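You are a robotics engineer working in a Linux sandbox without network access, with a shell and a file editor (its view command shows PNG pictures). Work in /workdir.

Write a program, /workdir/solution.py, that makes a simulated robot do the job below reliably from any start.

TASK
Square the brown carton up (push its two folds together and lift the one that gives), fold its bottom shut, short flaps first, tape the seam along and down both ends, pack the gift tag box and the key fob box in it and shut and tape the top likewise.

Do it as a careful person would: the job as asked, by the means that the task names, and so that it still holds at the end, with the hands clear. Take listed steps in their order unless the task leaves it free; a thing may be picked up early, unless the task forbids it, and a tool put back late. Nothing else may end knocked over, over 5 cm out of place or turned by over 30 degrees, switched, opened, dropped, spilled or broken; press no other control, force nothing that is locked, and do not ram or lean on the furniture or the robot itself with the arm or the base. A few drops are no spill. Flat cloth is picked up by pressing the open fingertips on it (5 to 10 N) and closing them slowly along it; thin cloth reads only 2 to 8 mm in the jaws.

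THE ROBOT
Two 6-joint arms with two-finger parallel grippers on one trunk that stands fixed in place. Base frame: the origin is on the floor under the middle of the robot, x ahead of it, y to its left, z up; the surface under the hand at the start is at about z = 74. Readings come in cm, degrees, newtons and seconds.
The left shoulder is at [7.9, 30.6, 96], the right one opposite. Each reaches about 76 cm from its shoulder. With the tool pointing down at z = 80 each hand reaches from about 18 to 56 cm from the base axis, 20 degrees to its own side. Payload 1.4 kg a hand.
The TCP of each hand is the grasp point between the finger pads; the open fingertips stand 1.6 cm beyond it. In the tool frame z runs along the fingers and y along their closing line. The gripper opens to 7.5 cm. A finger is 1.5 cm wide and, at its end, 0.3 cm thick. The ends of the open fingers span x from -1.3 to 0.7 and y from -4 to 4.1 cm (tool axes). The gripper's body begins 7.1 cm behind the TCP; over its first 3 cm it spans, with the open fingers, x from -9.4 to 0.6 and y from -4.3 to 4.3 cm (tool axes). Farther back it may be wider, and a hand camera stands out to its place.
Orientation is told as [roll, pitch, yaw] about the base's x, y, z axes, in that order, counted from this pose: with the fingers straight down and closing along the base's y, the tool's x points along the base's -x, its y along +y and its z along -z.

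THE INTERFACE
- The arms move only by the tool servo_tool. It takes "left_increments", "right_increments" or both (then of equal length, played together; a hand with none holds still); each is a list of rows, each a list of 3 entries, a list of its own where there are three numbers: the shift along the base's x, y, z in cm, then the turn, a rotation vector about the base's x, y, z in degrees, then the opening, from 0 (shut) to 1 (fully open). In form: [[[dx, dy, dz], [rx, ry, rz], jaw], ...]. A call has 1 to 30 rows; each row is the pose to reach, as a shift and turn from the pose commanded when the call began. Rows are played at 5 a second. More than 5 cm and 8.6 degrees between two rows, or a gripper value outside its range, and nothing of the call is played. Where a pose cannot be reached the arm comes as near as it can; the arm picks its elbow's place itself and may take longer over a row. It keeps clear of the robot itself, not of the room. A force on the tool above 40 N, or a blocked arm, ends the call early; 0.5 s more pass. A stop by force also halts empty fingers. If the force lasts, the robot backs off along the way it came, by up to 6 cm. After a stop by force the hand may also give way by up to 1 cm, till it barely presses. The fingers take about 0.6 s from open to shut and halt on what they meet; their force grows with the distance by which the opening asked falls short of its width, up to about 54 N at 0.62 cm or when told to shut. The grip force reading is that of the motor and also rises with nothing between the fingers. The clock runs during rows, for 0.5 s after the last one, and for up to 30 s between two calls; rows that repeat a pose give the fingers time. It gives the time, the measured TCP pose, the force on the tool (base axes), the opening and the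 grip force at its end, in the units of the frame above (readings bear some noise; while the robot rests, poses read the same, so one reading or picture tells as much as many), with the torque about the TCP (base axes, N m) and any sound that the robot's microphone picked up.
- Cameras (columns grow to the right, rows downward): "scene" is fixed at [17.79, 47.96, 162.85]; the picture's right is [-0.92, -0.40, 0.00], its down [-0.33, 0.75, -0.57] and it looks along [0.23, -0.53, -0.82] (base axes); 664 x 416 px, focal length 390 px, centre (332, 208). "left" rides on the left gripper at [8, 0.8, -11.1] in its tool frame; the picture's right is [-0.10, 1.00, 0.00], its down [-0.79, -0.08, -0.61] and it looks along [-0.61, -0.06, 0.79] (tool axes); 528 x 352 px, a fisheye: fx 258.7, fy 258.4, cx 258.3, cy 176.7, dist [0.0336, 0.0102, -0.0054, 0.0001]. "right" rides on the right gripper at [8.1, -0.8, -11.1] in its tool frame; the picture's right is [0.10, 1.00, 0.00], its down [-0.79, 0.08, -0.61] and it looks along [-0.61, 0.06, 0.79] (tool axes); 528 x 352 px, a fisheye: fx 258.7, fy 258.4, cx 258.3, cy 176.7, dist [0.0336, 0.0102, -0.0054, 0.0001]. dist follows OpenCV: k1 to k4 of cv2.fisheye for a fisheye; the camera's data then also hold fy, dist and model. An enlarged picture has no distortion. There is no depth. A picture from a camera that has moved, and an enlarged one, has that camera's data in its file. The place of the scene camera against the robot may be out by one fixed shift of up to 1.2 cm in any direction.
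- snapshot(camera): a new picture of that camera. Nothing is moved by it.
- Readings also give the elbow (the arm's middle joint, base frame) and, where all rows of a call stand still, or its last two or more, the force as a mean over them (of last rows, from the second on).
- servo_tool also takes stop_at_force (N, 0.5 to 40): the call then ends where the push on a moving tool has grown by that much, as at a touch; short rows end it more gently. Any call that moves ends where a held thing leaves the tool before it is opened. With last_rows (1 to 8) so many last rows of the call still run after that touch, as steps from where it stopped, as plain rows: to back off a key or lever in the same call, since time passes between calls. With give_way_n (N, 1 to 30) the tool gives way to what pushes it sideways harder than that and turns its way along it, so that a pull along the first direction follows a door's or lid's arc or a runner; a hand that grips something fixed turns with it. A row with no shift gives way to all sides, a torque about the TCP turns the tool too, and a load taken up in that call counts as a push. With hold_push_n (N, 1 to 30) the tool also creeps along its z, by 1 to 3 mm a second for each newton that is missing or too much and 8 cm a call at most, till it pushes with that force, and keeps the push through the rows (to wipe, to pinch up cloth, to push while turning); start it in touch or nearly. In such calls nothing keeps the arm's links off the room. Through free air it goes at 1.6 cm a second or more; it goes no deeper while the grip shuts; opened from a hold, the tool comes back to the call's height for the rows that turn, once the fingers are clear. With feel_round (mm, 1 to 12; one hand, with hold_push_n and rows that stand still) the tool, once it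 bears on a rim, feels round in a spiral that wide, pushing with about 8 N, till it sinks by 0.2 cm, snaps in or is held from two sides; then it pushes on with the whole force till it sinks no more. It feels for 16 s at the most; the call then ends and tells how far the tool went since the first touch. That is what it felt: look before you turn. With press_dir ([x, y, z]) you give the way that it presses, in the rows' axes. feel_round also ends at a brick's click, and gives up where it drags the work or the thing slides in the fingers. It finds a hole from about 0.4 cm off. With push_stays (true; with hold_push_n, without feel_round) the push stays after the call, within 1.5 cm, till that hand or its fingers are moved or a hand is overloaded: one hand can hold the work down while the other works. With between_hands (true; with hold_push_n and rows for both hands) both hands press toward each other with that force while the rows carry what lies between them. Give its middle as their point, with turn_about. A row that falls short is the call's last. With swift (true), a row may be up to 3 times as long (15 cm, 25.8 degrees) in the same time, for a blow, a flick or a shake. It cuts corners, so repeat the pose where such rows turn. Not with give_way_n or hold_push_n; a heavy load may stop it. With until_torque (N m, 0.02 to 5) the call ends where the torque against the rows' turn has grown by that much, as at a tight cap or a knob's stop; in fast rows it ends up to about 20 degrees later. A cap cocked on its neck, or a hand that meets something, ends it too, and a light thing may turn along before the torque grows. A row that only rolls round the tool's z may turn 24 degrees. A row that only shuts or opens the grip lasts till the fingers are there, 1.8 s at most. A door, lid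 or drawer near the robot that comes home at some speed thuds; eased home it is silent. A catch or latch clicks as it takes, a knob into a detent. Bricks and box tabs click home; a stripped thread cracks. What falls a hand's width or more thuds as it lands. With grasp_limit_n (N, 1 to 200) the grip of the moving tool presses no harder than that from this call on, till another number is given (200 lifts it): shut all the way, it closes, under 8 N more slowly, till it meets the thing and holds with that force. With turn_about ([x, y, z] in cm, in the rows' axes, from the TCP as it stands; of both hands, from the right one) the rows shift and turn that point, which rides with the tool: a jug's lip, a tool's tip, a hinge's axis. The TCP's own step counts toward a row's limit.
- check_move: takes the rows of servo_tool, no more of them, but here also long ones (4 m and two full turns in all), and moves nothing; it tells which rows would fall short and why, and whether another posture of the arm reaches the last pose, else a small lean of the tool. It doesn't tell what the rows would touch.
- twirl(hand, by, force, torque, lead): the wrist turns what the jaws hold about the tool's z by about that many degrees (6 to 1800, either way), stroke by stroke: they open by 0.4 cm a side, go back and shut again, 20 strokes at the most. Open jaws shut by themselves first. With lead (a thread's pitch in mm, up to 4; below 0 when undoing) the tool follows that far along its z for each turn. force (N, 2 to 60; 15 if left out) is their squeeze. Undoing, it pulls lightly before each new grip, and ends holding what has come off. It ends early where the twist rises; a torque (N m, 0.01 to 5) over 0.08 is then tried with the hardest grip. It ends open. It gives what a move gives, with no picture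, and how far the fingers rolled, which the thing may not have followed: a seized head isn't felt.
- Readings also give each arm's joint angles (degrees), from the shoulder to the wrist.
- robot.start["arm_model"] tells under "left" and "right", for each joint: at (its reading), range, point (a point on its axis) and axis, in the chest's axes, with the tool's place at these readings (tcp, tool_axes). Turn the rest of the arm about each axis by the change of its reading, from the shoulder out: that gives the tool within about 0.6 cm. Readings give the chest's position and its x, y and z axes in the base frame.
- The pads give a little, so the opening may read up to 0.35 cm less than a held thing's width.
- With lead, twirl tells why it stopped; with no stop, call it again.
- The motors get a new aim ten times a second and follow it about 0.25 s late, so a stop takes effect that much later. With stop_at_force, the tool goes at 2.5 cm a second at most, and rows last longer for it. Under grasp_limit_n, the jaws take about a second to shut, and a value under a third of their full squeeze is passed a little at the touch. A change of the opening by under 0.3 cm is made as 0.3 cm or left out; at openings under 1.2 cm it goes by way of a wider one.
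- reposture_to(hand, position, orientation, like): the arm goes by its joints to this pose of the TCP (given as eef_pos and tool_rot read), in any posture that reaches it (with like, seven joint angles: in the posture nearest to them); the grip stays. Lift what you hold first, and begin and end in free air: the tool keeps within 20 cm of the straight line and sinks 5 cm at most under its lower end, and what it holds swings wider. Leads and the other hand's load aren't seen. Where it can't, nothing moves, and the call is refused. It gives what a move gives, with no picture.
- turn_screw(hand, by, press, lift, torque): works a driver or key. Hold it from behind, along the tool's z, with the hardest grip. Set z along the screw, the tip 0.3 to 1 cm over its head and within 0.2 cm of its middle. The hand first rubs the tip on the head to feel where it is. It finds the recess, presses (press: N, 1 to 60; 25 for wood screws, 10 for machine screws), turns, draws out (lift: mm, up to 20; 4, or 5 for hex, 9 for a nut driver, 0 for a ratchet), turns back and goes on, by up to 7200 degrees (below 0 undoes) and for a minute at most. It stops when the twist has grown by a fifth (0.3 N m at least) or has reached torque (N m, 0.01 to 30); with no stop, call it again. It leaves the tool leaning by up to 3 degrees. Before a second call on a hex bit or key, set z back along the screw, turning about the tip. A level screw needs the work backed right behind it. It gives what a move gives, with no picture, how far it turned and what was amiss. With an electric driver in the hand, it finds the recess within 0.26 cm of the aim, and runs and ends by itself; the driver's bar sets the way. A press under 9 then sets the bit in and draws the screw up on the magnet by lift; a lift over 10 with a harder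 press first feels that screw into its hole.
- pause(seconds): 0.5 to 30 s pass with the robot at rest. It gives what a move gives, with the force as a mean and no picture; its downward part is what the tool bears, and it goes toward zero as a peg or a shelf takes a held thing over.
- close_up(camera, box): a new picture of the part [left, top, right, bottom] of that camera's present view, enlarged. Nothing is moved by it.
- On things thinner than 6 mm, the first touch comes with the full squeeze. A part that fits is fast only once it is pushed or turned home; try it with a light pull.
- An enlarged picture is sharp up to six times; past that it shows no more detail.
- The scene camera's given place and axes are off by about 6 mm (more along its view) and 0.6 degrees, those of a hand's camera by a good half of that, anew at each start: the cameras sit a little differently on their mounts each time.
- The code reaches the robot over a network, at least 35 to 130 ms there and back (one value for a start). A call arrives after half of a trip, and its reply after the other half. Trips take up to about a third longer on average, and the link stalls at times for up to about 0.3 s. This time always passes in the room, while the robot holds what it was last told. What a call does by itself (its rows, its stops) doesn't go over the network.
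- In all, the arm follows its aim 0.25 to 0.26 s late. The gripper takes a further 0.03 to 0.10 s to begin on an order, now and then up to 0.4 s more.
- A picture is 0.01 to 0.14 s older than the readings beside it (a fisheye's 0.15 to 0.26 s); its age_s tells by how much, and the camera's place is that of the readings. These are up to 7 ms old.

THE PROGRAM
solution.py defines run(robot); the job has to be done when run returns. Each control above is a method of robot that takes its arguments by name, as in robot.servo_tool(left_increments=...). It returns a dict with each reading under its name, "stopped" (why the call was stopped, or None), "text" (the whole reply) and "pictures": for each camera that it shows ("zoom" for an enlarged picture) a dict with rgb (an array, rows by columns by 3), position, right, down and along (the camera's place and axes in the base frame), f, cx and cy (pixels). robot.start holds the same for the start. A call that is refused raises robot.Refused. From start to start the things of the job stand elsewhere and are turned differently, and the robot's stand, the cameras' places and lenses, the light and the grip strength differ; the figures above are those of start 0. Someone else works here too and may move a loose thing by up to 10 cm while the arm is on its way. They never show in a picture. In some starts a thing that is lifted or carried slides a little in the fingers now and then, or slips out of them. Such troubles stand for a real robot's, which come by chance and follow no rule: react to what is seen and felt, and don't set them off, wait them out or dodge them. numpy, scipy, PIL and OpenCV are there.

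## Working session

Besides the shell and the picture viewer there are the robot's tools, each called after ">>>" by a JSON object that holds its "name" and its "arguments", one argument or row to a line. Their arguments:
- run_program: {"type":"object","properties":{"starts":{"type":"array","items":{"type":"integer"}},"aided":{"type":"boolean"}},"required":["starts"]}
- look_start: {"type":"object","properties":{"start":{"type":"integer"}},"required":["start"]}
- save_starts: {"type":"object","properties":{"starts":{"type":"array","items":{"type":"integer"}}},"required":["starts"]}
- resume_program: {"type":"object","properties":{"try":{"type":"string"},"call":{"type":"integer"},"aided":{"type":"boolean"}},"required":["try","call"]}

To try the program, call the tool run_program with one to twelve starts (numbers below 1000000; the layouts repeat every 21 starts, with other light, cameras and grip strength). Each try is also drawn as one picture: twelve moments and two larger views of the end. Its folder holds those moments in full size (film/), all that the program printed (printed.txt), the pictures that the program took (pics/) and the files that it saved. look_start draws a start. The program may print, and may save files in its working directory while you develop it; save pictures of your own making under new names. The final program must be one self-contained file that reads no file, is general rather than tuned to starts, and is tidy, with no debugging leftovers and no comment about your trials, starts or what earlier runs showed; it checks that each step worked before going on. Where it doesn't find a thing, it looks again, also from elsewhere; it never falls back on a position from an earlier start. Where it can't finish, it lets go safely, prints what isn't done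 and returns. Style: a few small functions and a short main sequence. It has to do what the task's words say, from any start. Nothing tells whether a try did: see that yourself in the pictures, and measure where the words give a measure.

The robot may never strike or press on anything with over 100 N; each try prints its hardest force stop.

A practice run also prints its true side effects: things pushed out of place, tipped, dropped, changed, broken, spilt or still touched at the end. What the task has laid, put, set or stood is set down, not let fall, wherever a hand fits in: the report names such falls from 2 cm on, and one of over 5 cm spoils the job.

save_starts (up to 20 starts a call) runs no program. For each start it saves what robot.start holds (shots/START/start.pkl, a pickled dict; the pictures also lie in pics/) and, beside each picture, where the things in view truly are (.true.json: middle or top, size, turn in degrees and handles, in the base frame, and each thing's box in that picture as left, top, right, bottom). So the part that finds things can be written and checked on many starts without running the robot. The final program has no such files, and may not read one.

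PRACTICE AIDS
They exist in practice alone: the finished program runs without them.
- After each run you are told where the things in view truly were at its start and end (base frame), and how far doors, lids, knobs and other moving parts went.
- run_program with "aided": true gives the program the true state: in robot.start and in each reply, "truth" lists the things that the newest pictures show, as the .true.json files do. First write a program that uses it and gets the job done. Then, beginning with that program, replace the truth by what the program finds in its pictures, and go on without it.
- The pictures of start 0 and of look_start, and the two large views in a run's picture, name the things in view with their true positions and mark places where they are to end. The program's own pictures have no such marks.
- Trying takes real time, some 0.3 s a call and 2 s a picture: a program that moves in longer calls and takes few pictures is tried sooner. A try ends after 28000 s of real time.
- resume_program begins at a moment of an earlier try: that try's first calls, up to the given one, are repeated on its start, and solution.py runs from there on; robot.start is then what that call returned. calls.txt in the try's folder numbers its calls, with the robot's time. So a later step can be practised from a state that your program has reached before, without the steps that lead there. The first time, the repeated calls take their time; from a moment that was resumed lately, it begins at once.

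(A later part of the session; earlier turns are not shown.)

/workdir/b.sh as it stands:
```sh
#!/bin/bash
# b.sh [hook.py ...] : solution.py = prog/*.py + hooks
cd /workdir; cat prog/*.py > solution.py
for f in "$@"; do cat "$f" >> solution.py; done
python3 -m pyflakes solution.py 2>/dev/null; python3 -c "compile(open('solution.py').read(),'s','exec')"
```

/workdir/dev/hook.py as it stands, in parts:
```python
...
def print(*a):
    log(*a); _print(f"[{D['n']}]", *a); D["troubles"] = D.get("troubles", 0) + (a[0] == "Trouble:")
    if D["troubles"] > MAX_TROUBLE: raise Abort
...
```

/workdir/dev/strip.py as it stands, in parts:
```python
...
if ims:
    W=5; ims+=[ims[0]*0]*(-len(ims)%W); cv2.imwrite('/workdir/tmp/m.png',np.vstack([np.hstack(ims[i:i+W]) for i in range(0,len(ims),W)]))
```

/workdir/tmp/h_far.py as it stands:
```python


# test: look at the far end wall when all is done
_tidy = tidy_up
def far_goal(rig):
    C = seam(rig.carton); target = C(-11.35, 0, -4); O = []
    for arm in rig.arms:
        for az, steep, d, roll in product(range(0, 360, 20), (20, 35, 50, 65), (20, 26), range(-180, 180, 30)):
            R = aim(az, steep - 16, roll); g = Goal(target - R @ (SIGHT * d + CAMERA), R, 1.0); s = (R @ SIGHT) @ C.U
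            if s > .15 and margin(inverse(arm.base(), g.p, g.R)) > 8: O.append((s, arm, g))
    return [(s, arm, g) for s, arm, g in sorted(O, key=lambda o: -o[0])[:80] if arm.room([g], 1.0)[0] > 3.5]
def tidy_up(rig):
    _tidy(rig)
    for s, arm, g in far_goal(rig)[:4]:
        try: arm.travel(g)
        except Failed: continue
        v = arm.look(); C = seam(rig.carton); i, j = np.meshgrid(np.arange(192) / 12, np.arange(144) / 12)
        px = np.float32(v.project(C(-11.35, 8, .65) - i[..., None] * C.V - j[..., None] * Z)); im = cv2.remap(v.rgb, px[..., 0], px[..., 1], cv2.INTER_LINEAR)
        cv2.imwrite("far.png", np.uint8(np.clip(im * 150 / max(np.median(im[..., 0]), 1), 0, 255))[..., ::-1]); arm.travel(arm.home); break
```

>>> {"name": "run_program", "arguments": {
  "starts": [135,136,137,138,139,140,141,142,143,144]
}}

```text
start 135: the program ran to its end; ended at 1075 s after 574 calls; force stops 0; side effects: none; picture: runs/137_start135/film.png
truly, at the start (base frame, cm): brown carton middle [49.3, -11.2, 74.2], turned -78.0 degrees; gift tag box middle [54.9, 7.3, 77.7], turned 107.0 degrees; brown carton inside top [45.0, -12.1, 81.8], turned -78.0 degrees; key fob box middle [53.9, 21.0, 77.0], turned 62.0 degrees; brown carton left bottom flap middle [40.3, -9.5, 74.8], turned to 0.0 degrees (shut 90.0, open 0.0); brown carton front bottom flap middle [40.6, -13.0, 74.2], turned to 0.0 degrees (shut 90.0, open 0.0); brown carton back bottom flap middle [43.7, -27.7, 75.1], turned to 0.0 degrees (shut 90.0, open 0.0); brown carton left wall middle [48.6, -7.7, 74.8], turned to 2.0 degrees (shut 90.0, open 0.0); brown carton back wall middle [52.4, -25.8, 75.1], turned to 178.0 degrees (shut 90.0, open 0.0); brown carton left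 top flap middle [56.9, -6.0, 74.8], turned to 0.0 degrees (shut 90.0, open 0.0); brown carton front top flap middle [58.0, -9.4, 74.2], turned to 0.0 degrees (shut 90.0, open 0.0); brown carton back top flap middle [61.1, -24.0, 75.1], turned to 0.0 degrees (shut 90.0, open 0.0)
truly, at the end (base frame, cm): brown carton middle [42.5, -9.8, 79.2], turned 159.0 degrees; brown carton front top flap middle [43.9, -6.2, 84.3], turned to 90.2 degrees (shut 90.0, open 0.0); brown carton right top flap middle [38.3, 0.1, 83.6], turned to 95.1 degrees (shut 90.0, open 0.0); brown carton right wall middle [34.7, 1.4, 79.2], turned to 89.2 degrees (shut 90.0, open 0.0); brown carton back top flap middle [46.5, 1.1, 84.3], turned to 90.3 degrees (shut 90.0, open 0.0); brown carton left top flap middle [52.0, -5.2, 83.9], turned to 90.0 degrees (shut 90.0, open 0.0); brown carton back wall middle [47.8, 4.7, 79.2], turned to 90.8 degrees (shut 90.0, open 0.0)
truly, parts that move: brown carton left bottom flap turns from 90 (shut) to 0 (open) degrees: 0 at the start, 0 to 166.9 on the way, 89.7 at the end; brown carton front bottom flap turns from 90 (shut) to 0 (open) degrees: 0 at the start, -1 to 90.4 on the way, 90 at the end; brown carton back bottom flap turns from 90 (shut) to 0 (open) degrees: 0 at the start, -2.6 to 90.5 on the way, 90 at the end; brown carton left wall turns from 90 (shut) to 0 (open) degrees: 2 at the start, 2 to 135 on the way, 89.2 at the end; brown carton back wall turns from 90 (shut) to 0 (open) degrees: 178 at the start, 45 to 178 on the way, 90.8 at the end; brown carton left top flap turns from 90 (shut) to 0 (open) degrees: 0 at the start, 0 to 96.1 on the way, 90 at the end; brown carton front top flap turns from 90 (shut) to 0 (open) degrees: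 0 at the start, -0.4 to 90.3 on the way, 90.2 at the end; brown carton back top flap turns from 90 (shut) to 0 (open) degrees: 0 at the start, -1.3 to 90.3 on the way, 90.3 at the end
Trouble: the gift tag box may have been moved
Done.

start 136: the program ran to its end; ended at 1062 s after 562 calls; force stops 0; side effects: none; picture: runs/137_start136/film.png
truly, at the start (base frame, cm): brown carton middle [45.4, -6.0, 74.2], turned -45.0 degrees; gift tag box middle [55.5, 14.9, 77.7], turned -72.0 degrees; brown carton inside top [42.3, -9.1, 81.8], turned -45.0 degrees; key fob box middle [39.4, 26.7, 77.0], turned 91.0 degrees; brown carton left bottom flap middle [36.9, -9.5, 74.8], turned to 0.0 degrees (shut 90.0, open 0.0); brown carton front bottom flap middle [39.1, -12.2, 74.2], turned to 0.0 degrees (shut 90.0, open 0.0); brown carton left wall middle [43.0, -3.5, 74.8], turned to 2.0 degrees (shut 90.0, open 0.0); brown carton back bottom flap middle [49.7, -22.9, 75.1], turned to 0.0 degrees (shut 90.0, open 0.0); brown carton left top flap middle [49.0, 2.5, 74.8], turned to 0.0 degrees (shut 90.0, open 0.0); brown carton back wall middle [56.0, -16.6, 75.1], turned to 178.0 degrees (shut 90.0, open 0.0); brown carton front top flap middle [51.8, 0.3, 74.2], turned to 0.0 degrees (shut 90.0, open 0.0); brown carton back top flap middle [62.3, -10.4, 75.1], turned to 0.0 degrees (shut 90.0, open 0.0)
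truly, at the end (base frame, cm): brown carton middle [41.9, -9.6, 79.2], turned 160.0 degrees; brown carton front top flap middle [43.2, -6.0, 84.3], turned to 90.2 degrees (shut 90.0, open 0.0); brown carton right top flap middle [37.5, 0.2, 83.6], turned to 95.2 degrees (shut 90.0, open 0.0); brown carton right wall middle [33.9, 1.5, 79.2], turned to 89.2 degrees (shut 90.0, open 0.0); brown carton back top flap middle [45.7, 1.3, 84.3], turned to 90.3 degrees (shut 90.0, open 0.0); brown carton left top flap middle [51.3, -4.9, 83.9], turned to 90.0 degrees (shut 90.0, open 0.0); brown carton back wall middle [47.0, 4.9, 79.2], turned to 90.8 degrees (shut 90.0, open 0.0)
truly, parts that move: brown carton left bottom flap turns from 90 (shut) to 0 (open) degrees: 0 at the start, 0 to 168.4 on the way, 89.7 at the end; brown carton front bottom flap turns from 90 (shut) to 0 (open) degrees: 0 at the start, 0 to 90.5 on the way, 90 at the end; brown carton left wall turns from 90 (shut) to 0 (open) degrees: 2 at the start, 2 to 135 on the way, 89.2 at the end; brown carton back bottom flap turns from 90 (shut) to 0 (open) degrees: 0 at the start, -2.6 to 90.5 on the way, 90 at the end; brown carton left top flap turns from 90 (shut) to 0 (open) degrees: 0 at the start, 0 to 92.5 on the way, 90 at the end; brown carton back wall turns from 90 (shut) to 0 (open) degrees: 178 at the start, 45 to 178 on the way, 90.8 at the end; brown carton front top flap turns from 90 (shut) to 0 (open) degrees: 0 at the start, -0.9 to 90.3 on the way, 90.2 at the end; brown carton back top flap turns from 90 (shut) to 0 (open) degrees: 0 at the start, -1.1 to 90.3 on the way, 90.3 at the end
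Done.

start 137: the program ran to its end; ended at 1217 s after 620 calls; force stops 0; side effects: none; picture: runs/137_start137/film.png
truly, at the start (base frame, cm): brown carton middle [45.8, -21.6, 74.2], turned -86.0 degrees; gift tag box middle [51.4, -4.2, 77.7], turned -108.0 degrees; brown carton inside top [41.4, -21.9, 81.8], turned -86.0 degrees; key fob box middle [52.7, 10.5, 77.0], turned 145.0 degrees; brown carton left bottom flap middle [37.1, -18.7, 74.8], turned to 0.0 degrees (shut 90.0, open 0.0); brown carton front bottom flap middle [37.0, -22.2, 74.2], turned to 0.0 degrees (shut 90.0, open 0.0); brown carton left wall middle [45.6, -18.1, 74.8], turned to 2.0 degrees (shut 90.0, open 0.0); brown carton back bottom flap middle [38.0, -37.2, 75.1], turned to 0.0 degrees (shut 90.0, open 0.0); brown carton right bottom flap middle [38.6, -40.6, 74.4], turned to -0.0 degrees (shut 90.0, open 0.0); brown carton back wall middle [46.9, -36.5, 75.1], turned to 178.0 degrees (shut 90.0, open 0.0); brown carton left top flap middle [54.0, -17.5, 74.8], turned to 0.0 degrees (shut 90.0, open 0.0); brown carton front top flap middle [54.7, -21.0, 74.2], turned to 0.0 degrees (shut 90.0, open 0.0); brown carton back top flap middle [55.7, -35.9, 75.1], turned to 0.0 degrees (shut 90.0, open 0.0)
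truly, at the end (base frame, cm): brown carton middle [42.3, -10.3, 79.2], turned 161.0 degrees; brown carton front top flap middle [43.5, -6.7, 84.3], turned to 90.1 degrees (shut 90.0, open 0.0); brown carton right top flap middle [37.8, -0.5, 83.6], turned to 95.2 degrees (shut 90.0, open 0.0); brown carton right wall middle [34.2, 0.7, 79.2], turned to 89.2 degrees (shut 90.0, open 0.0); brown carton back top flap middle [45.9, 0.7, 84.3], turned to 90.3 degrees (shut 90.0, open 0.0); brown carton left top flap middle [51.7, -5.5, 83.9], turned to 90.0 degrees (shut 90.0, open 0.0); brown carton back wall middle [47.2, 4.3, 79.2], turned to 90.8 degrees (shut 90.0, open 0.0)
truly, parts that move: brown carton left bottom flap turns from 90 (shut) to 0 (open) degrees: 0 at the start, 0 to 168.1 on the way, 89.7 at the end; brown carton front bottom flap turns from 90 (shut) to 0 (open) degrees: 0 at the start, 0 to 90.5 on the way, 90 at the end; brown carton left wall turns from 90 (shut) to 0 (open) degrees: 2 at the start, 2 to 135 on the way, 89.2 at the end; brown carton back bottom flap turns from 90 (shut) to 0 (open) degrees: 0 at the start, -2.2 to 90.5 on the way, 90 at the end; brown carton right bottom flap turns from 90 (shut) to 0 (open) degrees: -0 at the start, -0 to 168.3 on the way, 91.9 at the end; brown carton back wall turns from 90 (shut) to 0 (open) degrees: 178 at the start, 45 to 178 on the way, 90.8 at the end; brown carton left top flap turns from 90 (shut) to 0 (open) degrees: 0 at the start, 0 to 94.8 on the way, 90 at the end; brown carton front top flap turns from 90 (shut) to 0 (open) degrees: 0 at the start, -1.5 to 90.3 on the way, 90.1 at the end
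Done.

start 138: the program ran to its end; ended at 1139 s after 602 calls; force stops 0; side effects: none; picture: runs/137_start138/film.png
truly, at the start (base frame, cm): brown carton middle [47.9, -15.3, 74.2], turned -79.0 degrees; gift tag box middle [63.3, -0.5, 77.7], turned 82.0 degrees; brown carton inside top [43.6, -16.1, 81.8], turned -79.0 degrees; key fob box middle [51.3, 10.9, 77.0], turned -20.0 degrees; brown carton front bottom flap middle [39.2, -17.0, 74.2], turned to 0.0 degrees (shut 90.0, open 0.0); brown carton left bottom flap middle [38.9, -13.4, 74.8], turned to 0.0 degrees (shut 90.0, open 0.0); brown carton back bottom flap middle [42.0, -31.7, 75.1], turned to 0.0 degrees (shut 90.0, open 0.0); brown carton right bottom flap middle [43.0, -35.1, 74.4], turned to -0.0 degrees (shut 90.0, open 0.0); brown carton left wall middle [47.3, -11.8, 74.8], turned to 2.0 degrees (shut 90.0, open 0.0); brown carton back wall middle [50.7, -30.0, 75.1], turned to 178.0 degrees (shut 90.0, open 0.0); brown carton left top flap middle [55.6, -10.3, 74.8], turned to 0.0 degrees (shut 90.0, open 0.0); brown carton front top flap middle [56.7, -13.6, 74.2], turned to 0.0 degrees (shut 90.0, open 0.0); brown carton back top flap middle [59.5, -28.4, 75.1], turned to 0.0 degrees (shut 90.0, open 0.0)
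truly, at the end (base frame, cm): brown carton middle [42.7, -9.5, 79.2], turned 161.0 degrees; brown carton front top flap middle [44.0, -5.9, 84.3], turned to 90.2 degrees (shut 90.0, open 0.0); brown carton right top flap middle [38.2, 0.2, 83.6], turned to 95.4 degrees (shut 90.0, open 0.0); brown carton right wall middle [34.6, 1.5, 79.2], turned to 89.2 degrees (shut 90.0, open 0.0); brown carton back top flap middle [46.3, 1.5, 84.3], turned to 90.3 degrees (shut 90.0, open 0.0); brown carton left top flap middle [52.1, -4.7, 83.9], turned to 90.0 degrees (shut 90.0, open 0.0); brown carton back wall middle [47.6, 5.1, 79.2], turned to 90.8 degrees (shut 90.0, open 0.0)
truly, parts that move: brown carton front bottom flap turns from 90 (shut) to 0 (open) degrees: 0 at the start, -0.5 to 90.4 on the way, 90 at the end; brown carton left bottom flap turns from 90 (shut) to 0 (open) degrees: 0 at the start, 0 to 167.3 on the way, 89.7 at the end; brown carton back bottom flap turns from 90 (shut) to 0 (open) degrees: 0 at the start, -1.4 to 90.5 on the way, 90 at the end; brown carton right bottom flap turns from 90 (shut) to 0 (open) degrees: -0 at the start, -0 to 166.9 on the way, 91.5 at the end; brown carton left wall turns from 90 (shut) to 0 (open) degrees: 2 at the start, 2 to 135 on the way, 89.2 at the end; brown carton back wall turns from 90 (shut) to 0 (open) degrees: 178 at the start, 45 to 178 on the way, 90.8 at the end; brown carton left top flap turns from 90 (shut) to 0 (open) degrees: 0 at the start, 0 to 97.3 on the way, 90 at the end; brown carton front top flap turns from 90 (shut) to 0 (open) degrees: 0 at the start, -1.4 to 90.3 on the way, 90.2 at the end
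Trouble: the gift tag box isn't in the fingers
Done.

start 139: the program ran to its end; ended at 1122 s after 586 calls; force stops 0; side effects: none; picture: runs/137_start139/film.png
truly, at the start (base frame, cm): brown carton middle [45.3, -11.9, 74.2], turned -90.0 degrees; gift tag box middle [62.5, 8.4, 77.7], turned -69.0 degrees; brown carton inside top [40.9, -11.9, 81.8], turned -90.0 degrees; key fob box middle [48.1, 21.5, 77.0], turned -135.0 degrees; brown carton back bottom flap middle [36.4, -26.9, 75.1], turned to 0.0 degrees (shut 90.0, open 0.0); brown carton back wall middle [45.3, -26.9, 75.1], turned to 178.0 degrees (shut 90.0, open 0.0); brown carton back top flap middle [54.2, -27.0, 75.1], turned to 0.0 degrees (shut 90.0, open 0.0); blue tape gun middle [59.5, -46.9, 76.9], turned -22.0 degrees; brown carton front bottom flap middle [36.4, -11.9, 74.2], turned to 0.0 degrees (shut 90.0, open 0.0)
truly, at the end (base frame, cm): brown carton middle [42.5, -9.6, 79.2], turned 161.0 degrees; brown carton front top flap middle [43.8, -5.9, 84.3], turned to 90.2 degrees (shut 90.0, open 0.0); brown carton right top flap middle [37.9, 0.1, 83.5], turned to 95.6 degrees (shut 90.0, open 0.0); brown carton right wall middle [34.3, 1.3, 79.2], turned to 89.2 degrees (shut 90.0, open 0.0); brown carton back top flap middle [46.0, 1.4, 84.3], turned to 90.3 degrees (shut 90.0, open 0.0); brown carton left top flap middle [51.9, -4.6, 83.9], turned to 90.0 degrees (shut 90.0, open 0.0); brown carton back wall middle [47.3, 5.1, 79.2], turned to 90.8 degrees (shut 90.0, open 0.0)
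truly, parts that move: brown carton back bottom flap turns from 90 (shut) to 0 (open) degrees: 0 at the start, -1.8 to 90.5 on the way, 90 at the end; brown carton back wall turns from 90 (shut) to 0 (open) degrees: 178 at the start, 45 to 178 on the way, 90.8 at the end; brown carton back top flap turns from 90 (shut) to 0 (open) degrees: 0 at the start, -1.8 to 90.4 on the way, 90.3 at the end; brown carton front bottom flap turns from 90 (shut) to 0 (open) degrees: 0 at the start, -0.4 to 90.5 on the way, 90 at the end; brown carton left bottom flap turns from 90 (shut) to 0 (open) degrees: 0 at the start, 0 to 167.9 on the way, 89.7 at the end; brown carton left wall turns from 90 (shut) to 0 (open) degrees: 2 at the start, 2 to 135 on the way, 89.2 at the end; brown carton left top flap turns from 90 (shut) to 0 (open) degrees: 0 at the start, 0 to 99 on the way, 90 at the end; brown carton front top flap turns from 90 (shut) to 0 (open) degrees: 0 at the start, -1.3 to 90.3 on the way, 90.2 at the end
Trouble: the gift tag box isn't in the fingers
Done.

start 140: the program ran to its end; ended at 1060 s after 573 calls; force stops 0; side effects: none; picture: runs/137_start140/film.png
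truly, at the start (base frame, cm): brown carton middle [53.4, -17.6, 74.2], turned -114.0 degrees; gift tag box middle [58.2, 3.5, 77.7], turned -94.0 degrees; brown carton inside top [49.4, -15.8, 81.8], turned -114.0 degrees; key fob box middle [60.5, 15.1, 77.0], turned 65.0 degrees; brown carton back bottom flap middle [39.2, -27.6, 75.1], turned to 0.0 degrees (shut 90.0, open 0.0); brown carton right bottom flap middle [38.1, -31.0, 74.4], turned to -0.0 degrees (shut 90.0, open 0.0); brown carton front bottom flap middle [45.3, -14.0, 74.2], turned to 0.0 degrees (shut 90.0, open 0.0); brown carton back wall middle [47.3, -31.3, 75.1], turned to 178.0 degrees (shut 90.0, open 0.0); brown carton left bottom flap middle [47.1, -10.9, 74.8], turned to 0.0 degrees (shut 90.0, open 0.0); brown carton left wall middle [54.9, -14.4, 74.8], turned to 2.0 degrees (shut 90.0, open 0.0); brown carton back top flap middle [55.4, -34.9, 75.1], turned to 0.0 degrees (shut 90.0, open 0.0); brown carton front top flap middle [61.5, -21.3, 74.2], turned to 0.0 degrees (shut 90.0, open 0.0); brown carton left top flap middle [62.6, -17.9, 74.8], turned to 0.0 degrees (shut 90.0, open 0.0)
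truly, at the end (base frame, cm): brown carton middle [41.8, -10.0, 79.2], turned 159.0 degrees; brown carton front top flap middle [43.2, -6.4, 84.3], turned to 90.1 degrees (shut 90.0, open 0.0); brown carton right top flap middle [37.7, -0.1, 83.6], turned to 95.1 degrees (shut 90.0, open 0.0); brown carton right wall middle [34.1, 1.3, 79.2], turned to 89.2 degrees (shut 90.0, open 0.0); brown carton back top flap middle [45.9, 0.8, 84.3], turned to 90.3 degrees (shut 90.0, open 0.0); brown carton left top flap middle [51.4, -5.5, 83.9], turned to 90.0 degrees (shut 90.0, open 0.0); brown carton back wall middle [47.2, 4.4, 79.2], turned to 90.8 degrees (shut 90.0, open 0.0)
truly, parts that move: brown carton back bottom flap turns from 90 (shut) to 0 (open) degrees: 0 at the start, 0 to 90.5 on the way, 90 at the end; brown carton right bottom flap turns from 90 (shut) to 0 (open) degrees: -0 at the start, -0 to 167.1 on the way, 91.8 at the end; brown carton front bottom flap turns from 90 (shut) to 0 (open) degrees: 0 at the start, -1.8 to 90.4 on the way, 90 at the end; brown carton back wall turns from 90 (shut) to 0 (open) degrees: 178 at the start, 45 to 178 on the way, 90.8 at the end; brown carton left bottom flap turns from 90 (shut) to 0 (open) degrees: 0 at the start, 0 to 167.1 on the way, 89.7 at the end; brown carton left wall turns from 90 (shut) to 0 (open) degrees: 2 at the start, 2 to 135 on the way, 89.2 at the end; brown carton back top flap turns from 90 (shut) to 0 (open) degrees: 0 at the start, -0.8 to 90.4 on the way, 90.3 at the end; brown carton front top flap turns from 90 (shut) to 0 (open) degrees: 0 at the start, -0.4 to 90.3 on the way, 90.1 at the end
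Done.

start 141: the program ran to its end; ended at 1106 s after 577 calls; force stops 0; side effects: none; picture: runs/137_start141/film.png
truly, at the start (base frame, cm): brown carton middle [46.3, -16.1, 74.2], turned -107.0 degrees; gift tag box middle [55.7, 4.8, 77.7], turned -92.0 degrees; brown carton inside top [42.1, -14.8, 81.8], turned -107.0 degrees; key fob box middle [57.9, 16.3, 77.0], turned -48.0 degrees; brown carton right bottom flap middle [32.7, -31.2, 74.4], turned to -0.0 degrees (shut 90.0, open 0.0); brown carton back bottom flap middle [33.4, -27.8, 75.1], turned to 0.0 degrees (shut 90.0, open 0.0); brown carton right wall middle [40.8, -33.8, 74.4], turned to 2.0 degrees (shut 90.0, open 0.0); brown carton back wall middle [41.9, -30.4, 75.1], turned to 178.0 degrees (shut 90.0, open 0.0); brown carton right top flap middle [48.9, -36.3, 74.4], turned to -0.0 degrees (shut 90.0, open 0.0); brown carton back top flap middle [50.3, -33.0, 75.1], turned to 0.0 degrees (shut 90.0, open 0.0); blue tape gun middle [55.5, -56.7, 76.9], turned 8.0 degrees
truly, at the end (base frame, cm): brown carton middle [42.1, -10.2, 79.2], turned 160.0 degrees; brown carton front top flap middle [43.4, -6.6, 84.3], turned to 90.1 degrees (shut 90.0, open 0.0); brown carton right top flap middle [37.8, -0.3, 83.5], turned to 95.5 degrees (shut 90.0, open 0.0); brown carton right wall middle [34.2, 1.0, 79.2], turned to 89.3 degrees (shut 90.0, open 0.0); brown carton back top flap middle [46.0, 0.7, 84.3], turned to 90.3 degrees (shut 90.0, open 0.0); brown carton left top flap middle [51.6, -5.5, 83.9], turned to 90.0 degrees (shut 90.0, open 0.0); brown carton back wall middle [47.3, 4.3, 79.2], turned to 90.7 degrees (shut 90.0, open 0.0)
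truly, parts that move: brown carton right bottom flap turns from 90 (shut) to 0 (open) degrees: -0 at the start, -0 to 167.5 on the way, 92 at the end; brown carton back bottom flap turns from 90 (shut) to 0 (open) degrees: 0 at the start, -1.2 to 90.5 on the way, 90 at the end; brown carton right wall turns from 90 (shut) to 0 (open) degrees: 2 at the start, 2 to 135 on the way, 89.3 at the end; brown carton back wall turns from 90 (shut) to 0 (open) degrees: 178 at the start, 45 to 178 on the way, 90.7 at the end; brown carton right top flap turns from 90 (shut) to 0 (open) degrees: -0 at the start, -0 to 167.3 on the way, 95.5 at the end; brown carton back top flap turns from 90 (shut) to 0 (open) degrees: 0 at the start, -0.9 to 90.4 on the way, 90.3 at the end; brown carton front bottom flap turns from 90 (shut) to 0 (open) degrees: 0 at the start, 0 to 90.4 on the way, 90 at the end; brown carton left bottom flap turns from 90 (shut) to 0 (open) degrees: 0 at the start, 0 to 167.8 on the way, 89.7 at the end
Trouble: the brown carton may have been moved
Done.

start 142: the program ran to its end; ended at 1062 s after 552 calls; force stops 0; side effects: none; picture: runs/137_start142/film.png
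truly, at the start (base frame, cm): brown carton middle [39.5, -4.8, 74.2], turned -89.0 degrees; gift tag box middle [51.8, 11.9, 77.7], turned -81.0 degrees; brown carton inside top [35.0, -4.8, 81.8], turned -89.0 degrees; key fob box middle [34.3, 26.5, 77.0], turned -155.0 degrees; brown carton back bottom flap middle [30.7, -19.9, 75.1], turned to 0.0 degrees (shut 90.0, open 0.0); brown carton front bottom flap middle [30.6, -4.9, 74.2], turned to 0.0 degrees (shut 90.0, open 0.0); brown carton left bottom flap middle [31.0, -1.4, 74.8], turned to 0.0 degrees (shut 90.0, open 0.0); brown carton back wall middle [39.6, -19.8, 75.1], turned to 178.0 degrees (shut 90.0, open 0.0); brown carton left wall middle [39.4, -1.3, 74.8], turned to 2.0 degrees (shut 90.0, open 0.0); brown carton right bottom flap middle [31.2, -23.4, 74.4], turned to -0.0 degrees (shut 90.0, open 0.0); brown carton right wall middle [39.7, -23.3, 74.4], turned to 2.0 degrees (shut 90.0, open 0.0); brown carton back top flap middle [48.5, -19.7, 75.1], turned to 0.0 degrees (shut 90.0, open 0.0); brown carton front top flap middle [48.4, -4.7, 74.2], turned to 0.0 degrees (shut 90.0, open 0.0); brown carton left top flap middle [47.9, -1.2, 74.8], turned to 0.0 degrees (shut 90.0, open 0.0); brown carton right top flap middle [48.1, -23.2, 74.4], turned to -0.0 degrees (shut 90.0, open 0.0); blue tape gun middle [43.1, -43.8, 76.9], turned 17.0 degrees
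truly, at the end (base frame, cm): brown carton middle [42.6, -10.5, 79.2], turned 159.0 degrees; brown carton front top flap middle [43.9, -6.9, 84.3], turned to 90.2 degrees (shut 90.0, open 0.0); brown carton right top flap middle [38.3, -0.6, 83.6], turned to 95.1 degrees (shut 90.0, open 0.0); brown carton right wall middle [34.8, 0.7, 79.2], turned to 89.2 degrees (shut 90.0, open 0.0); brown carton back top flap middle [46.5, 0.3, 84.3], turned to 90.3 degrees (shut 90.0, open 0.0); brown carton left top flap middle [52.1, -6.0, 83.9], turned to 90.0 degrees (shut 90.0, open 0.0); brown carton back wall middle [47.9, 3.9, 79.2], turned to 90.8 degrees (shut 90.0, open 0.0); blue tape gun middle [42.5, -43.9, 76.9], turned 18.0 degrees
truly, parts that move: brown carton back bottom flap turns from 90 (shut) to 0 (open) degrees: 0 at the start, -1.9 to 90.5 on the way, 90 at the end; brown carton front bottom flap turns from 90 (shut) to 0 (open) degrees: 0 at the start, 0 to 90.4 on the way, 90 at the end; brown carton left bottom flap turns from 90 (shut) to 0 (open) degrees: 0 at the start, 0 to 166.9 on the way, 89.7 at the end; brown carton back wall turns from 90 (shut) to 0 (open) degrees: 178 at the start, 45 to 178 on the way, 90.8 at the end; brown carton left wall turns from 90 (shut) to 0 (open) degrees: 2 at the start, 2 to 135 on the way, 89.2 at the end; brown carton right bottom flap turns from 90 (shut) to 0 (open) degrees: -0 at the start, -0 to 167.7 on the way, 92.3 at the end; brown carton right wall turns from 90 (shut) to 0 (open) degrees: 2 at the start, 2 to 135 on the way, 89.2 at the end; brown carton back top flap turns from 90 (shut) to 0 (open) degrees: 0 at the start, -3.5 to 90.4 on the way, 90.3 at the end
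Done.

start 143: the program ran to its end; ended at 1114 s after 602 calls; force stops 0; side effects: none; picture: runs/137_start143/film.png
truly, at the start (base frame, cm): brown carton middle [47.9, -5.7, 74.2], turned -85.0 degrees; gift tag box middle [53.7, 12.8, 77.7], turned -113.0 degrees; brown carton inside top [43.4, -6.2, 81.8], turned -85.0 degrees; key fob box middle [55.2, 25.8, 77.0], turned -150.0 degrees; brown carton right bottom flap middle [41.2, -25.0, 74.4], turned to -0.0 degrees (shut 90.0, open 0.0); brown carton back bottom flap middle [40.5, -21.5, 75.1], turned to 0.0 degrees (shut 90.0, open 0.0); blue tape gun middle [57.8, -42.4, 76.9], turned -15.0 degrees; brown carton back wall middle [49.3, -20.7, 75.1], turned to 178.0 degrees (shut 90.0, open 0.0)
truly, at the end (base frame, cm): brown carton middle [42.6, -9.7, 79.2], turned 160.0 degrees; brown carton front top flap middle [43.9, -6.1, 84.3], turned to 90.2 degrees (shut 90.0, open 0.0); brown carton right top flap middle [38.2, 0.1, 83.6], turned to 95.3 degrees (shut 90.0, open 0.0); brown carton right wall middle [34.6, 1.4, 79.2], turned to 89.2 degrees (shut 90.0, open 0.0); brown carton back top flap middle [46.4, 1.3, 84.3], turned to 90.3 degrees (shut 90.0, open 0.0); brown carton left top flap middle [52.1, -4.9, 83.9], turned to 90.0 degrees (shut 90.0, open 0.0); brown carton back wall middle [47.6, 4.9, 79.2], turned to 90.8 degrees (shut 90.0, open 0.0)
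truly, parts that move: brown carton right bottom flap turns from 90 (shut) to 0 (open) degrees: -0 at the start, -0 to 167.3 on the way, 91.5 at the end; brown carton back bottom flap turns from 90 (shut) to 0 (open) degrees: 0 at the start, -1.3 to 90.5 on the way, 90 at the end; brown carton back wall turns from 90 (shut) to 0 (open) degrees: 178 at the start, 45 to 178 on the way, 90.8 at the end; brown carton front bottom flap turns from 90 (shut) to 0 (open) degrees: 0 at the start, -0.9 to 90.4 on the way, 90 at the end; brown carton left bottom flap turns from 90 (shut) to 0 (open) degrees: 0 at the start, 0 to 167.3 on the way, 89.7 at the end; brown carton left wall turns from 90 (shut) to 0 (open) degrees: 2 at the start, 2 to 135 on the way, 89.2 at the end; brown carton left top flap turns from 90 (shut) to 0 (open) degrees: 0 at the start, 0 to 95.9 on the way, 90 at the end; brown carton front top flap turns from 90 (shut) to 0 (open) degrees: 0 at the start, -0.6 to 90.3 on the way, 90.2 at the end
Trouble: the tape gun has slid in the fingers
Done.

start 144: the program ran to its end; ended at 1069 s after 562 calls; force stops 0; side effects: none; picture: runs/137_start144/film.png
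truly, at the start (base frame, cm): brown carton middle [47.7, -9.4, 74.2], turned -93.0 degrees; gift tag box middle [58.6, 9.8, 77.7], turned 88.0 degrees; brown carton inside top [43.2, -9.1, 81.8], turned -93.0 degrees; key fob box middle [41.9, 20.6, 77.0], turned -88.0 degrees; brown carton right bottom flap middle [38.1, -27.4, 74.4], turned to -0.0 degrees (shut 90.0, open 0.0); brown carton back bottom flap middle [38.0, -23.8, 75.1], turned to 0.0 degrees (shut 90.0, open 0.0); blue tape gun middle [54.2, -53.1, 76.9], turned 14.0 degrees; brown carton back wall middle [46.8, -24.3, 75.1], turned to 178.0 degrees (shut 90.0, open 0.0); brown carton back top flap middle [55.7, -24.8, 75.1], turned to 0.0 degrees (shut 90.0, open 0.0)
truly, at the end (base frame, cm): brown carton middle [41.8, -9.8, 79.2], turned 158.0 degrees; brown carton front top flap middle [43.2, -6.2, 84.3], turned to 90.1 degrees (shut 90.0, open 0.0); brown carton right top flap middle [37.7, 0.1, 83.6], turned to 95.5 degrees (shut 90.0, open 0.0); brown carton right wall middle [34.1, 1.5, 79.2], turned to 89.2 degrees (shut 90.0, open 0.0); brown carton back top flap middle [45.9, 1.0, 84.3], turned to 90.3 degrees (shut 90.0, open 0.0); brown carton left top flap middle [51.3, -5.4, 83.9], turned to 90.0 degrees (shut 90.0, open 0.0); brown carton back wall middle [47.3, 4.6, 79.2], turned to 90.8 degrees (shut 90.0, open 0.0)
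truly, parts that move: brown carton right bottom flap turns from 90 (shut) to 0 (open) degrees: -0 at the start, -0 to 167.8 on the way, 92.1 at the end; brown carton back bottom flap turns from 90 (shut) to 0 (open) degrees: 0 at the start, -2.4 to 90.5 on the way, 90 at the end; brown carton back wall turns from 90 (shut) to 0 (open) degrees: 178 at the start, 45 to 178 on the way, 90.8 at the end; brown carton back top flap turns from 90 (shut) to 0 (open) degrees: 0 at the start, -0.7 to 90.4 on the way, 90.3 at the end; brown carton front bottom flap turns from 90 (shut) to 0 (open) degrees: 0 at the start, -0.4 to 90.4 on the way, 90 at the end; brown carton left bottom flap turns from 90 (shut) to 0 (open) degrees: 0 at the start, 0 to 167.9 on the way, 89.7 at the end; brown carton left wall turns from 90 (shut) to 0 (open) degrees: 2 at the start, 2 to 135 on the way, 89.2 at the end; brown carton left top flap turns from 90 (shut) to 0 (open) degrees: 0 at the start, 0 to 96.5 on the way, 90 at the end
Done.
```

```bash
cd /workdir && python3 dev/proof.py 137_start{135,136,137,138,139} && cp tmp/m.png tmp/m1.png && python3 dev/proof.py 137_start{140,141,142,143,144} && cp tmp/m.png tmp/m2.png; head -5 dev/proof.py
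```

```text
"""proof.py RUN ... : bottom near end, bottom seam, bottom far end, inside, top near end, last scene -> tmp/m.png"""
import sys,glob,json,cv2,numpy as np
def cam(f):
    j=json.load(open(f[:-3]+'json')); j['A']=np.array([j['right'],j['down'],j['along']]); j['p']=np.array(j['position']); return j
def proj(j,P):
```

View /workdir/tmp/m1.png

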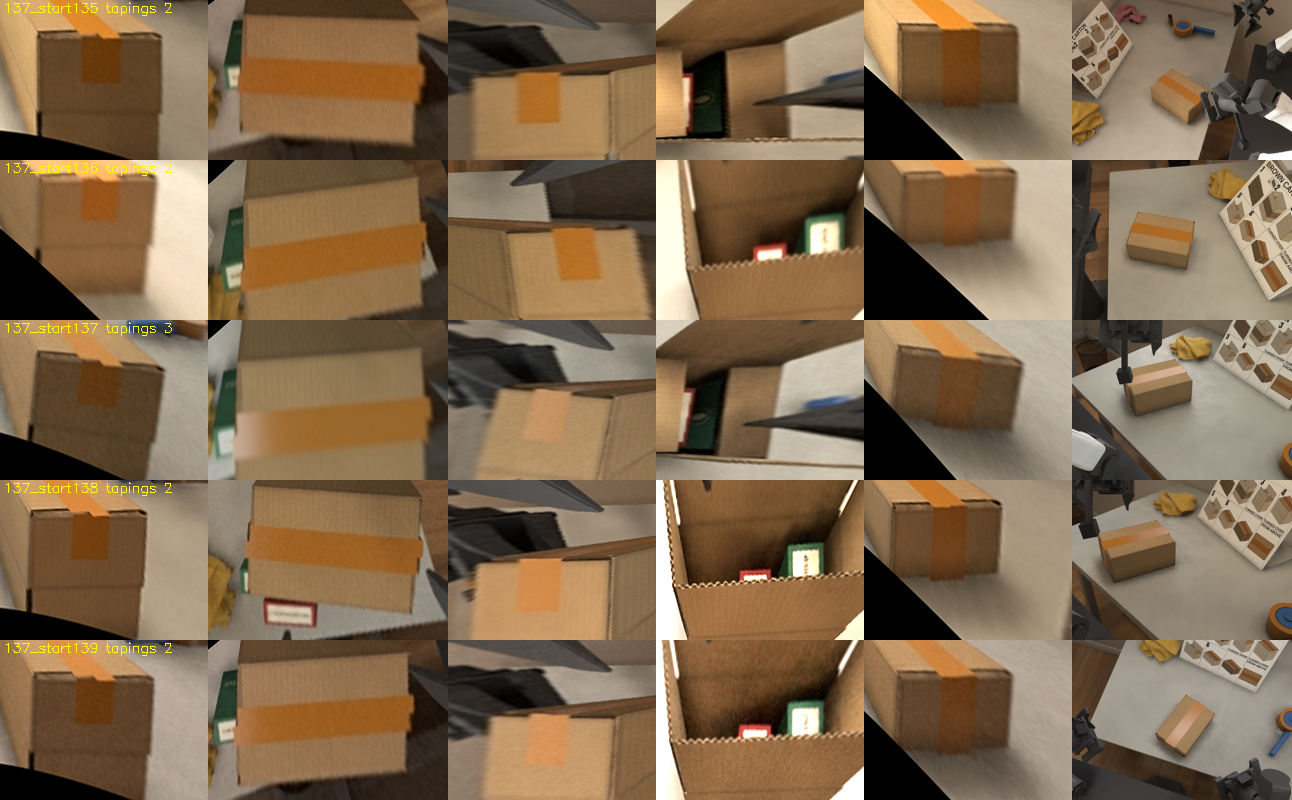

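View /workdir/tmp/m2.png

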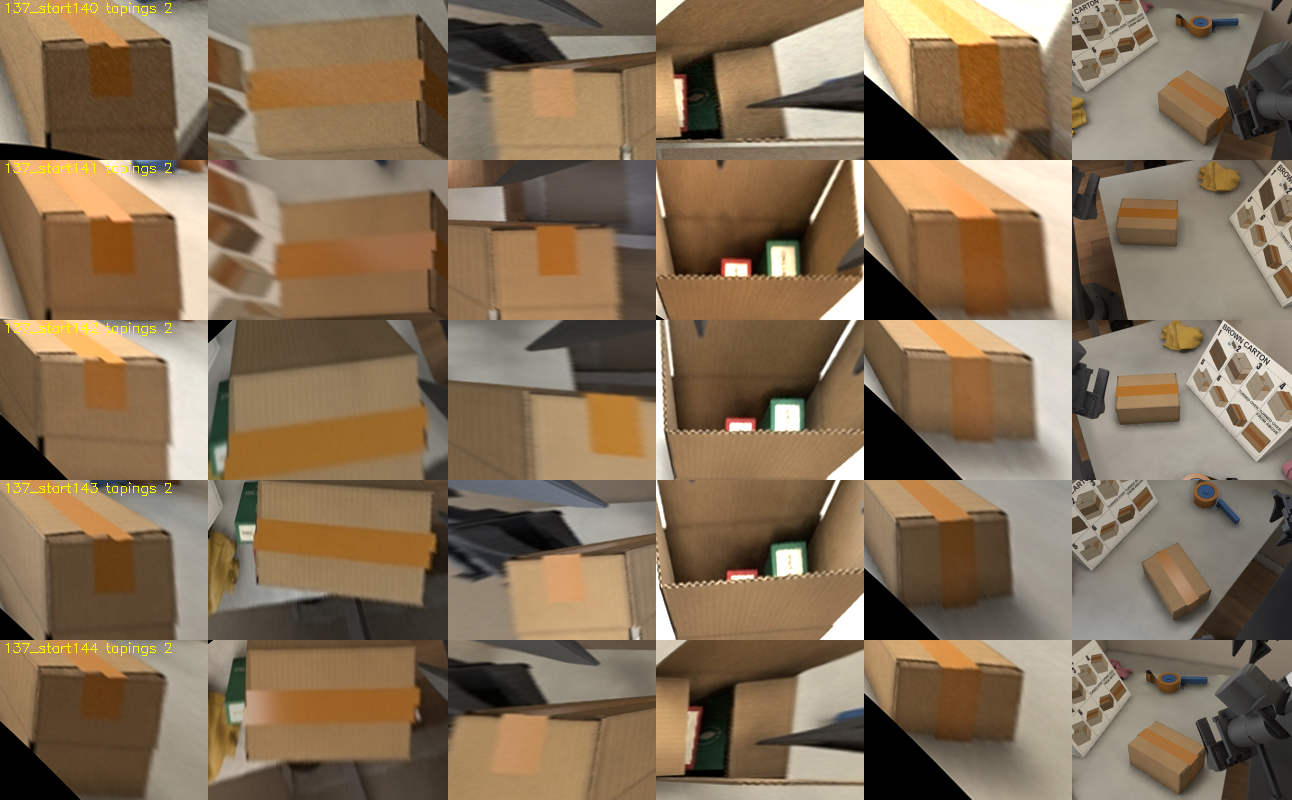

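```bash
cd /workdir && cat dev/strip.py | head -20; grep -n "snapshot" runs/137_start137/calls.txt | awk '{printf "%s ",$2}' | cut -c1-1500; echo; python3 - <<'E'
import cv2,glob,numpy as np
fs=sorted(glob.glob('/workdir/runs/13[46]_start*/far.png'))
ims=[]
for f in fs:
    im=cv2.imread(f); im=cv2.resize(im,(200,int(200*im.shape[0]/im.shape[1]))); cv2.putText(im,f.split('/')[-2],(3,14),0,.45,(0,255,255),1); ims.append(im)
W=6; ims+=[ims[0]*0]*(-len(ims)%W)
cv2.imwrite('/workdir/tmp/m.png',np.vstack([np.hstack(ims[i:i+W]) for i in range(0,len(ims),W)])); print(len(fs))
E
```

```text
"""strip.py RUN t0 t1 : the program's pictures between two robot times -> tmp/m.png"""
import sys,glob,cv2,numpy as np
ims=[]
for spec in sys.argv[1:]:
    run,t0,t1=spec.split(':'); d=f'/workdir/runs/{run}/'; T=[float(l.split()[1]) for l in open(d+'calls.txt') if l.split()[-1]=='snapshot']
    F=[f for f in sorted(glob.glob(d+'pics/*.png'),key=lambda f:int(f.split('/')[-1].split('_')[0])) if 'scene' not in f and not f.split('/')[-1].startswith('000')]
    print(run,[(int(a),int(b)) for a,b in zip(T,T[1:]) if b-a>45])
    for f,t in zip(F,T):
        if float(t0)<=t<=float(t1):
            im=cv2.resize(cv2.imread(f)[:260],None,fx=.6,fy=.6,interpolation=cv2.INTER_AREA)[::-1,::-1].copy(); cv2.putText(im,f"{run[-3:]} {t:.0f}s {f.split('_')[-1][0]}",(3,150),0,.5,(0,255,255),1); ims.append(im)
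if ims:
    W=5; ims+=[ims[0]*0]*(-len(ims)%W); cv2.imwrite('/workdir/tmp/m.png',np.vstack([np.hstack(ims[i:i+W]) for i in range(0,len(ims),W)]))
1.2 2.5 6.2 10.0 12.6 16.7 20.2 25.0 29.1 32.1 37.1 44.7 49.2 56.9 60.4 63.0 77.4 94.3 105.3 121.5 129.0 142.7 145.3 149.3 151.5 156.7 165.3 170.5 173.7 178.5 182.3 185.2 189.9 197.0 202.7 206.8 211.2 218.6 228.7 246.6 254.7 255.9 264.9 271.2 277.6 278.9 335.0 338.8 352.1 353.3 370.3 373.6 379.4 380.7 397.3 430.8 433.4 439.0 440.3 469.1 471.3 475.5 476.7 485.7 490.5 496.4 505.2 590.9 594.5 598.6 605.7 606.9 616.3 619.6 626.0 627.2 643.6 647.4 654.2 655.5 671.2 674.7 679.2 687.7 703.9 708.3 709.5 724.2 726.7 730.9 756.6 758.7 762.0 771.1 787.3 790.2 816.0 818.5 824.8 826.1 842.6 876.7 879.5 885.9 887.1 917.1 919.9 924.6 925.8 935.4 939.6 945.6 954.1 1039.9 1043.9 1048.3 1055.3 1056.5 1066.1 1070.6 1076.3 1086.1 1172.2 1175.9 1180.3 1190.9 1212.0 

17
```

View /workdir/tmp/m.png

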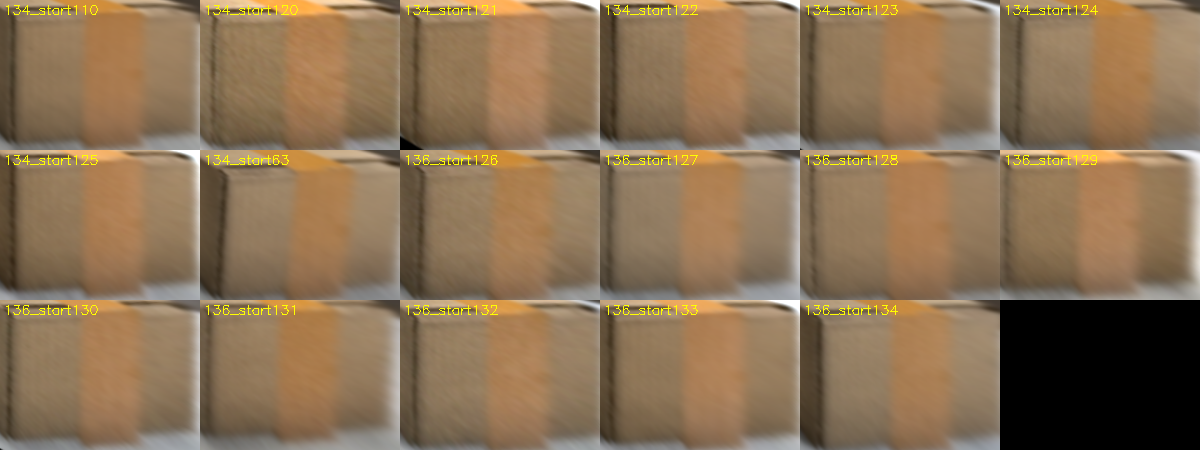

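```bash
cd /workdir && python3 dev/strip.py 137_start137:1035:1080 137_start137:1170:1185; cmp solution.py tmp/solution_137.py && echo same
```

```text
137_start137 [(278, 335), (505, 590), (954, 1039), (1086, 1172)]
137_start137 [(278, 335), (505, 590), (954, 1039), (1086, 1172)]
same
```

View /workdir/tmp/m.png

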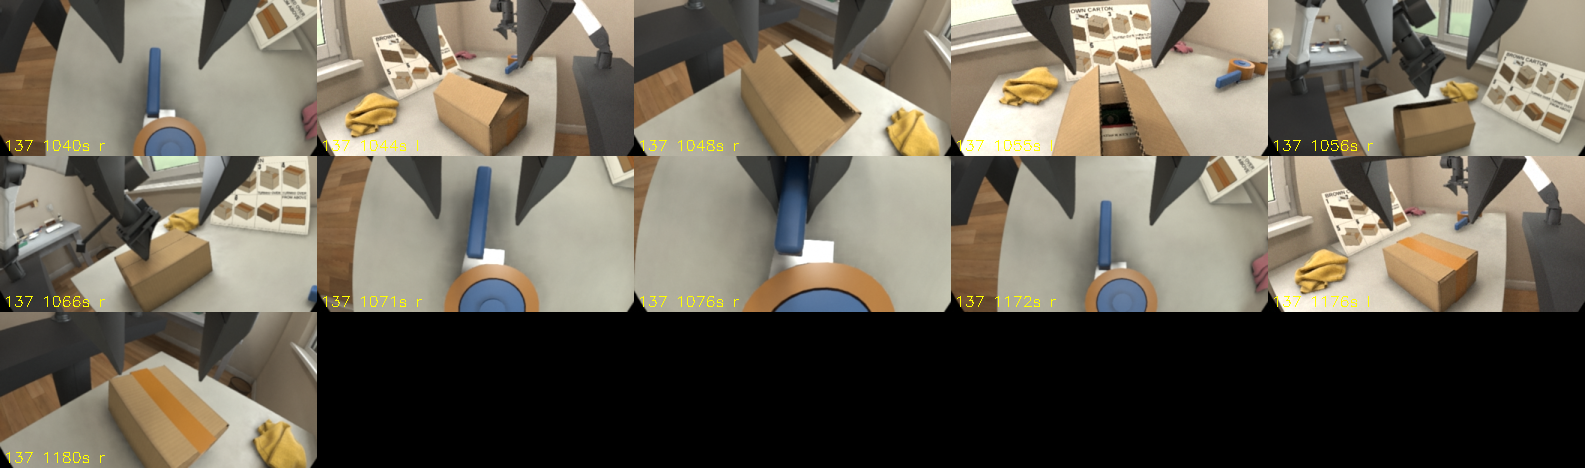

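```bash
cd /workdir && ./b.sh dev/hook.py tmp/h_far.py
```

```text
(no output)
```

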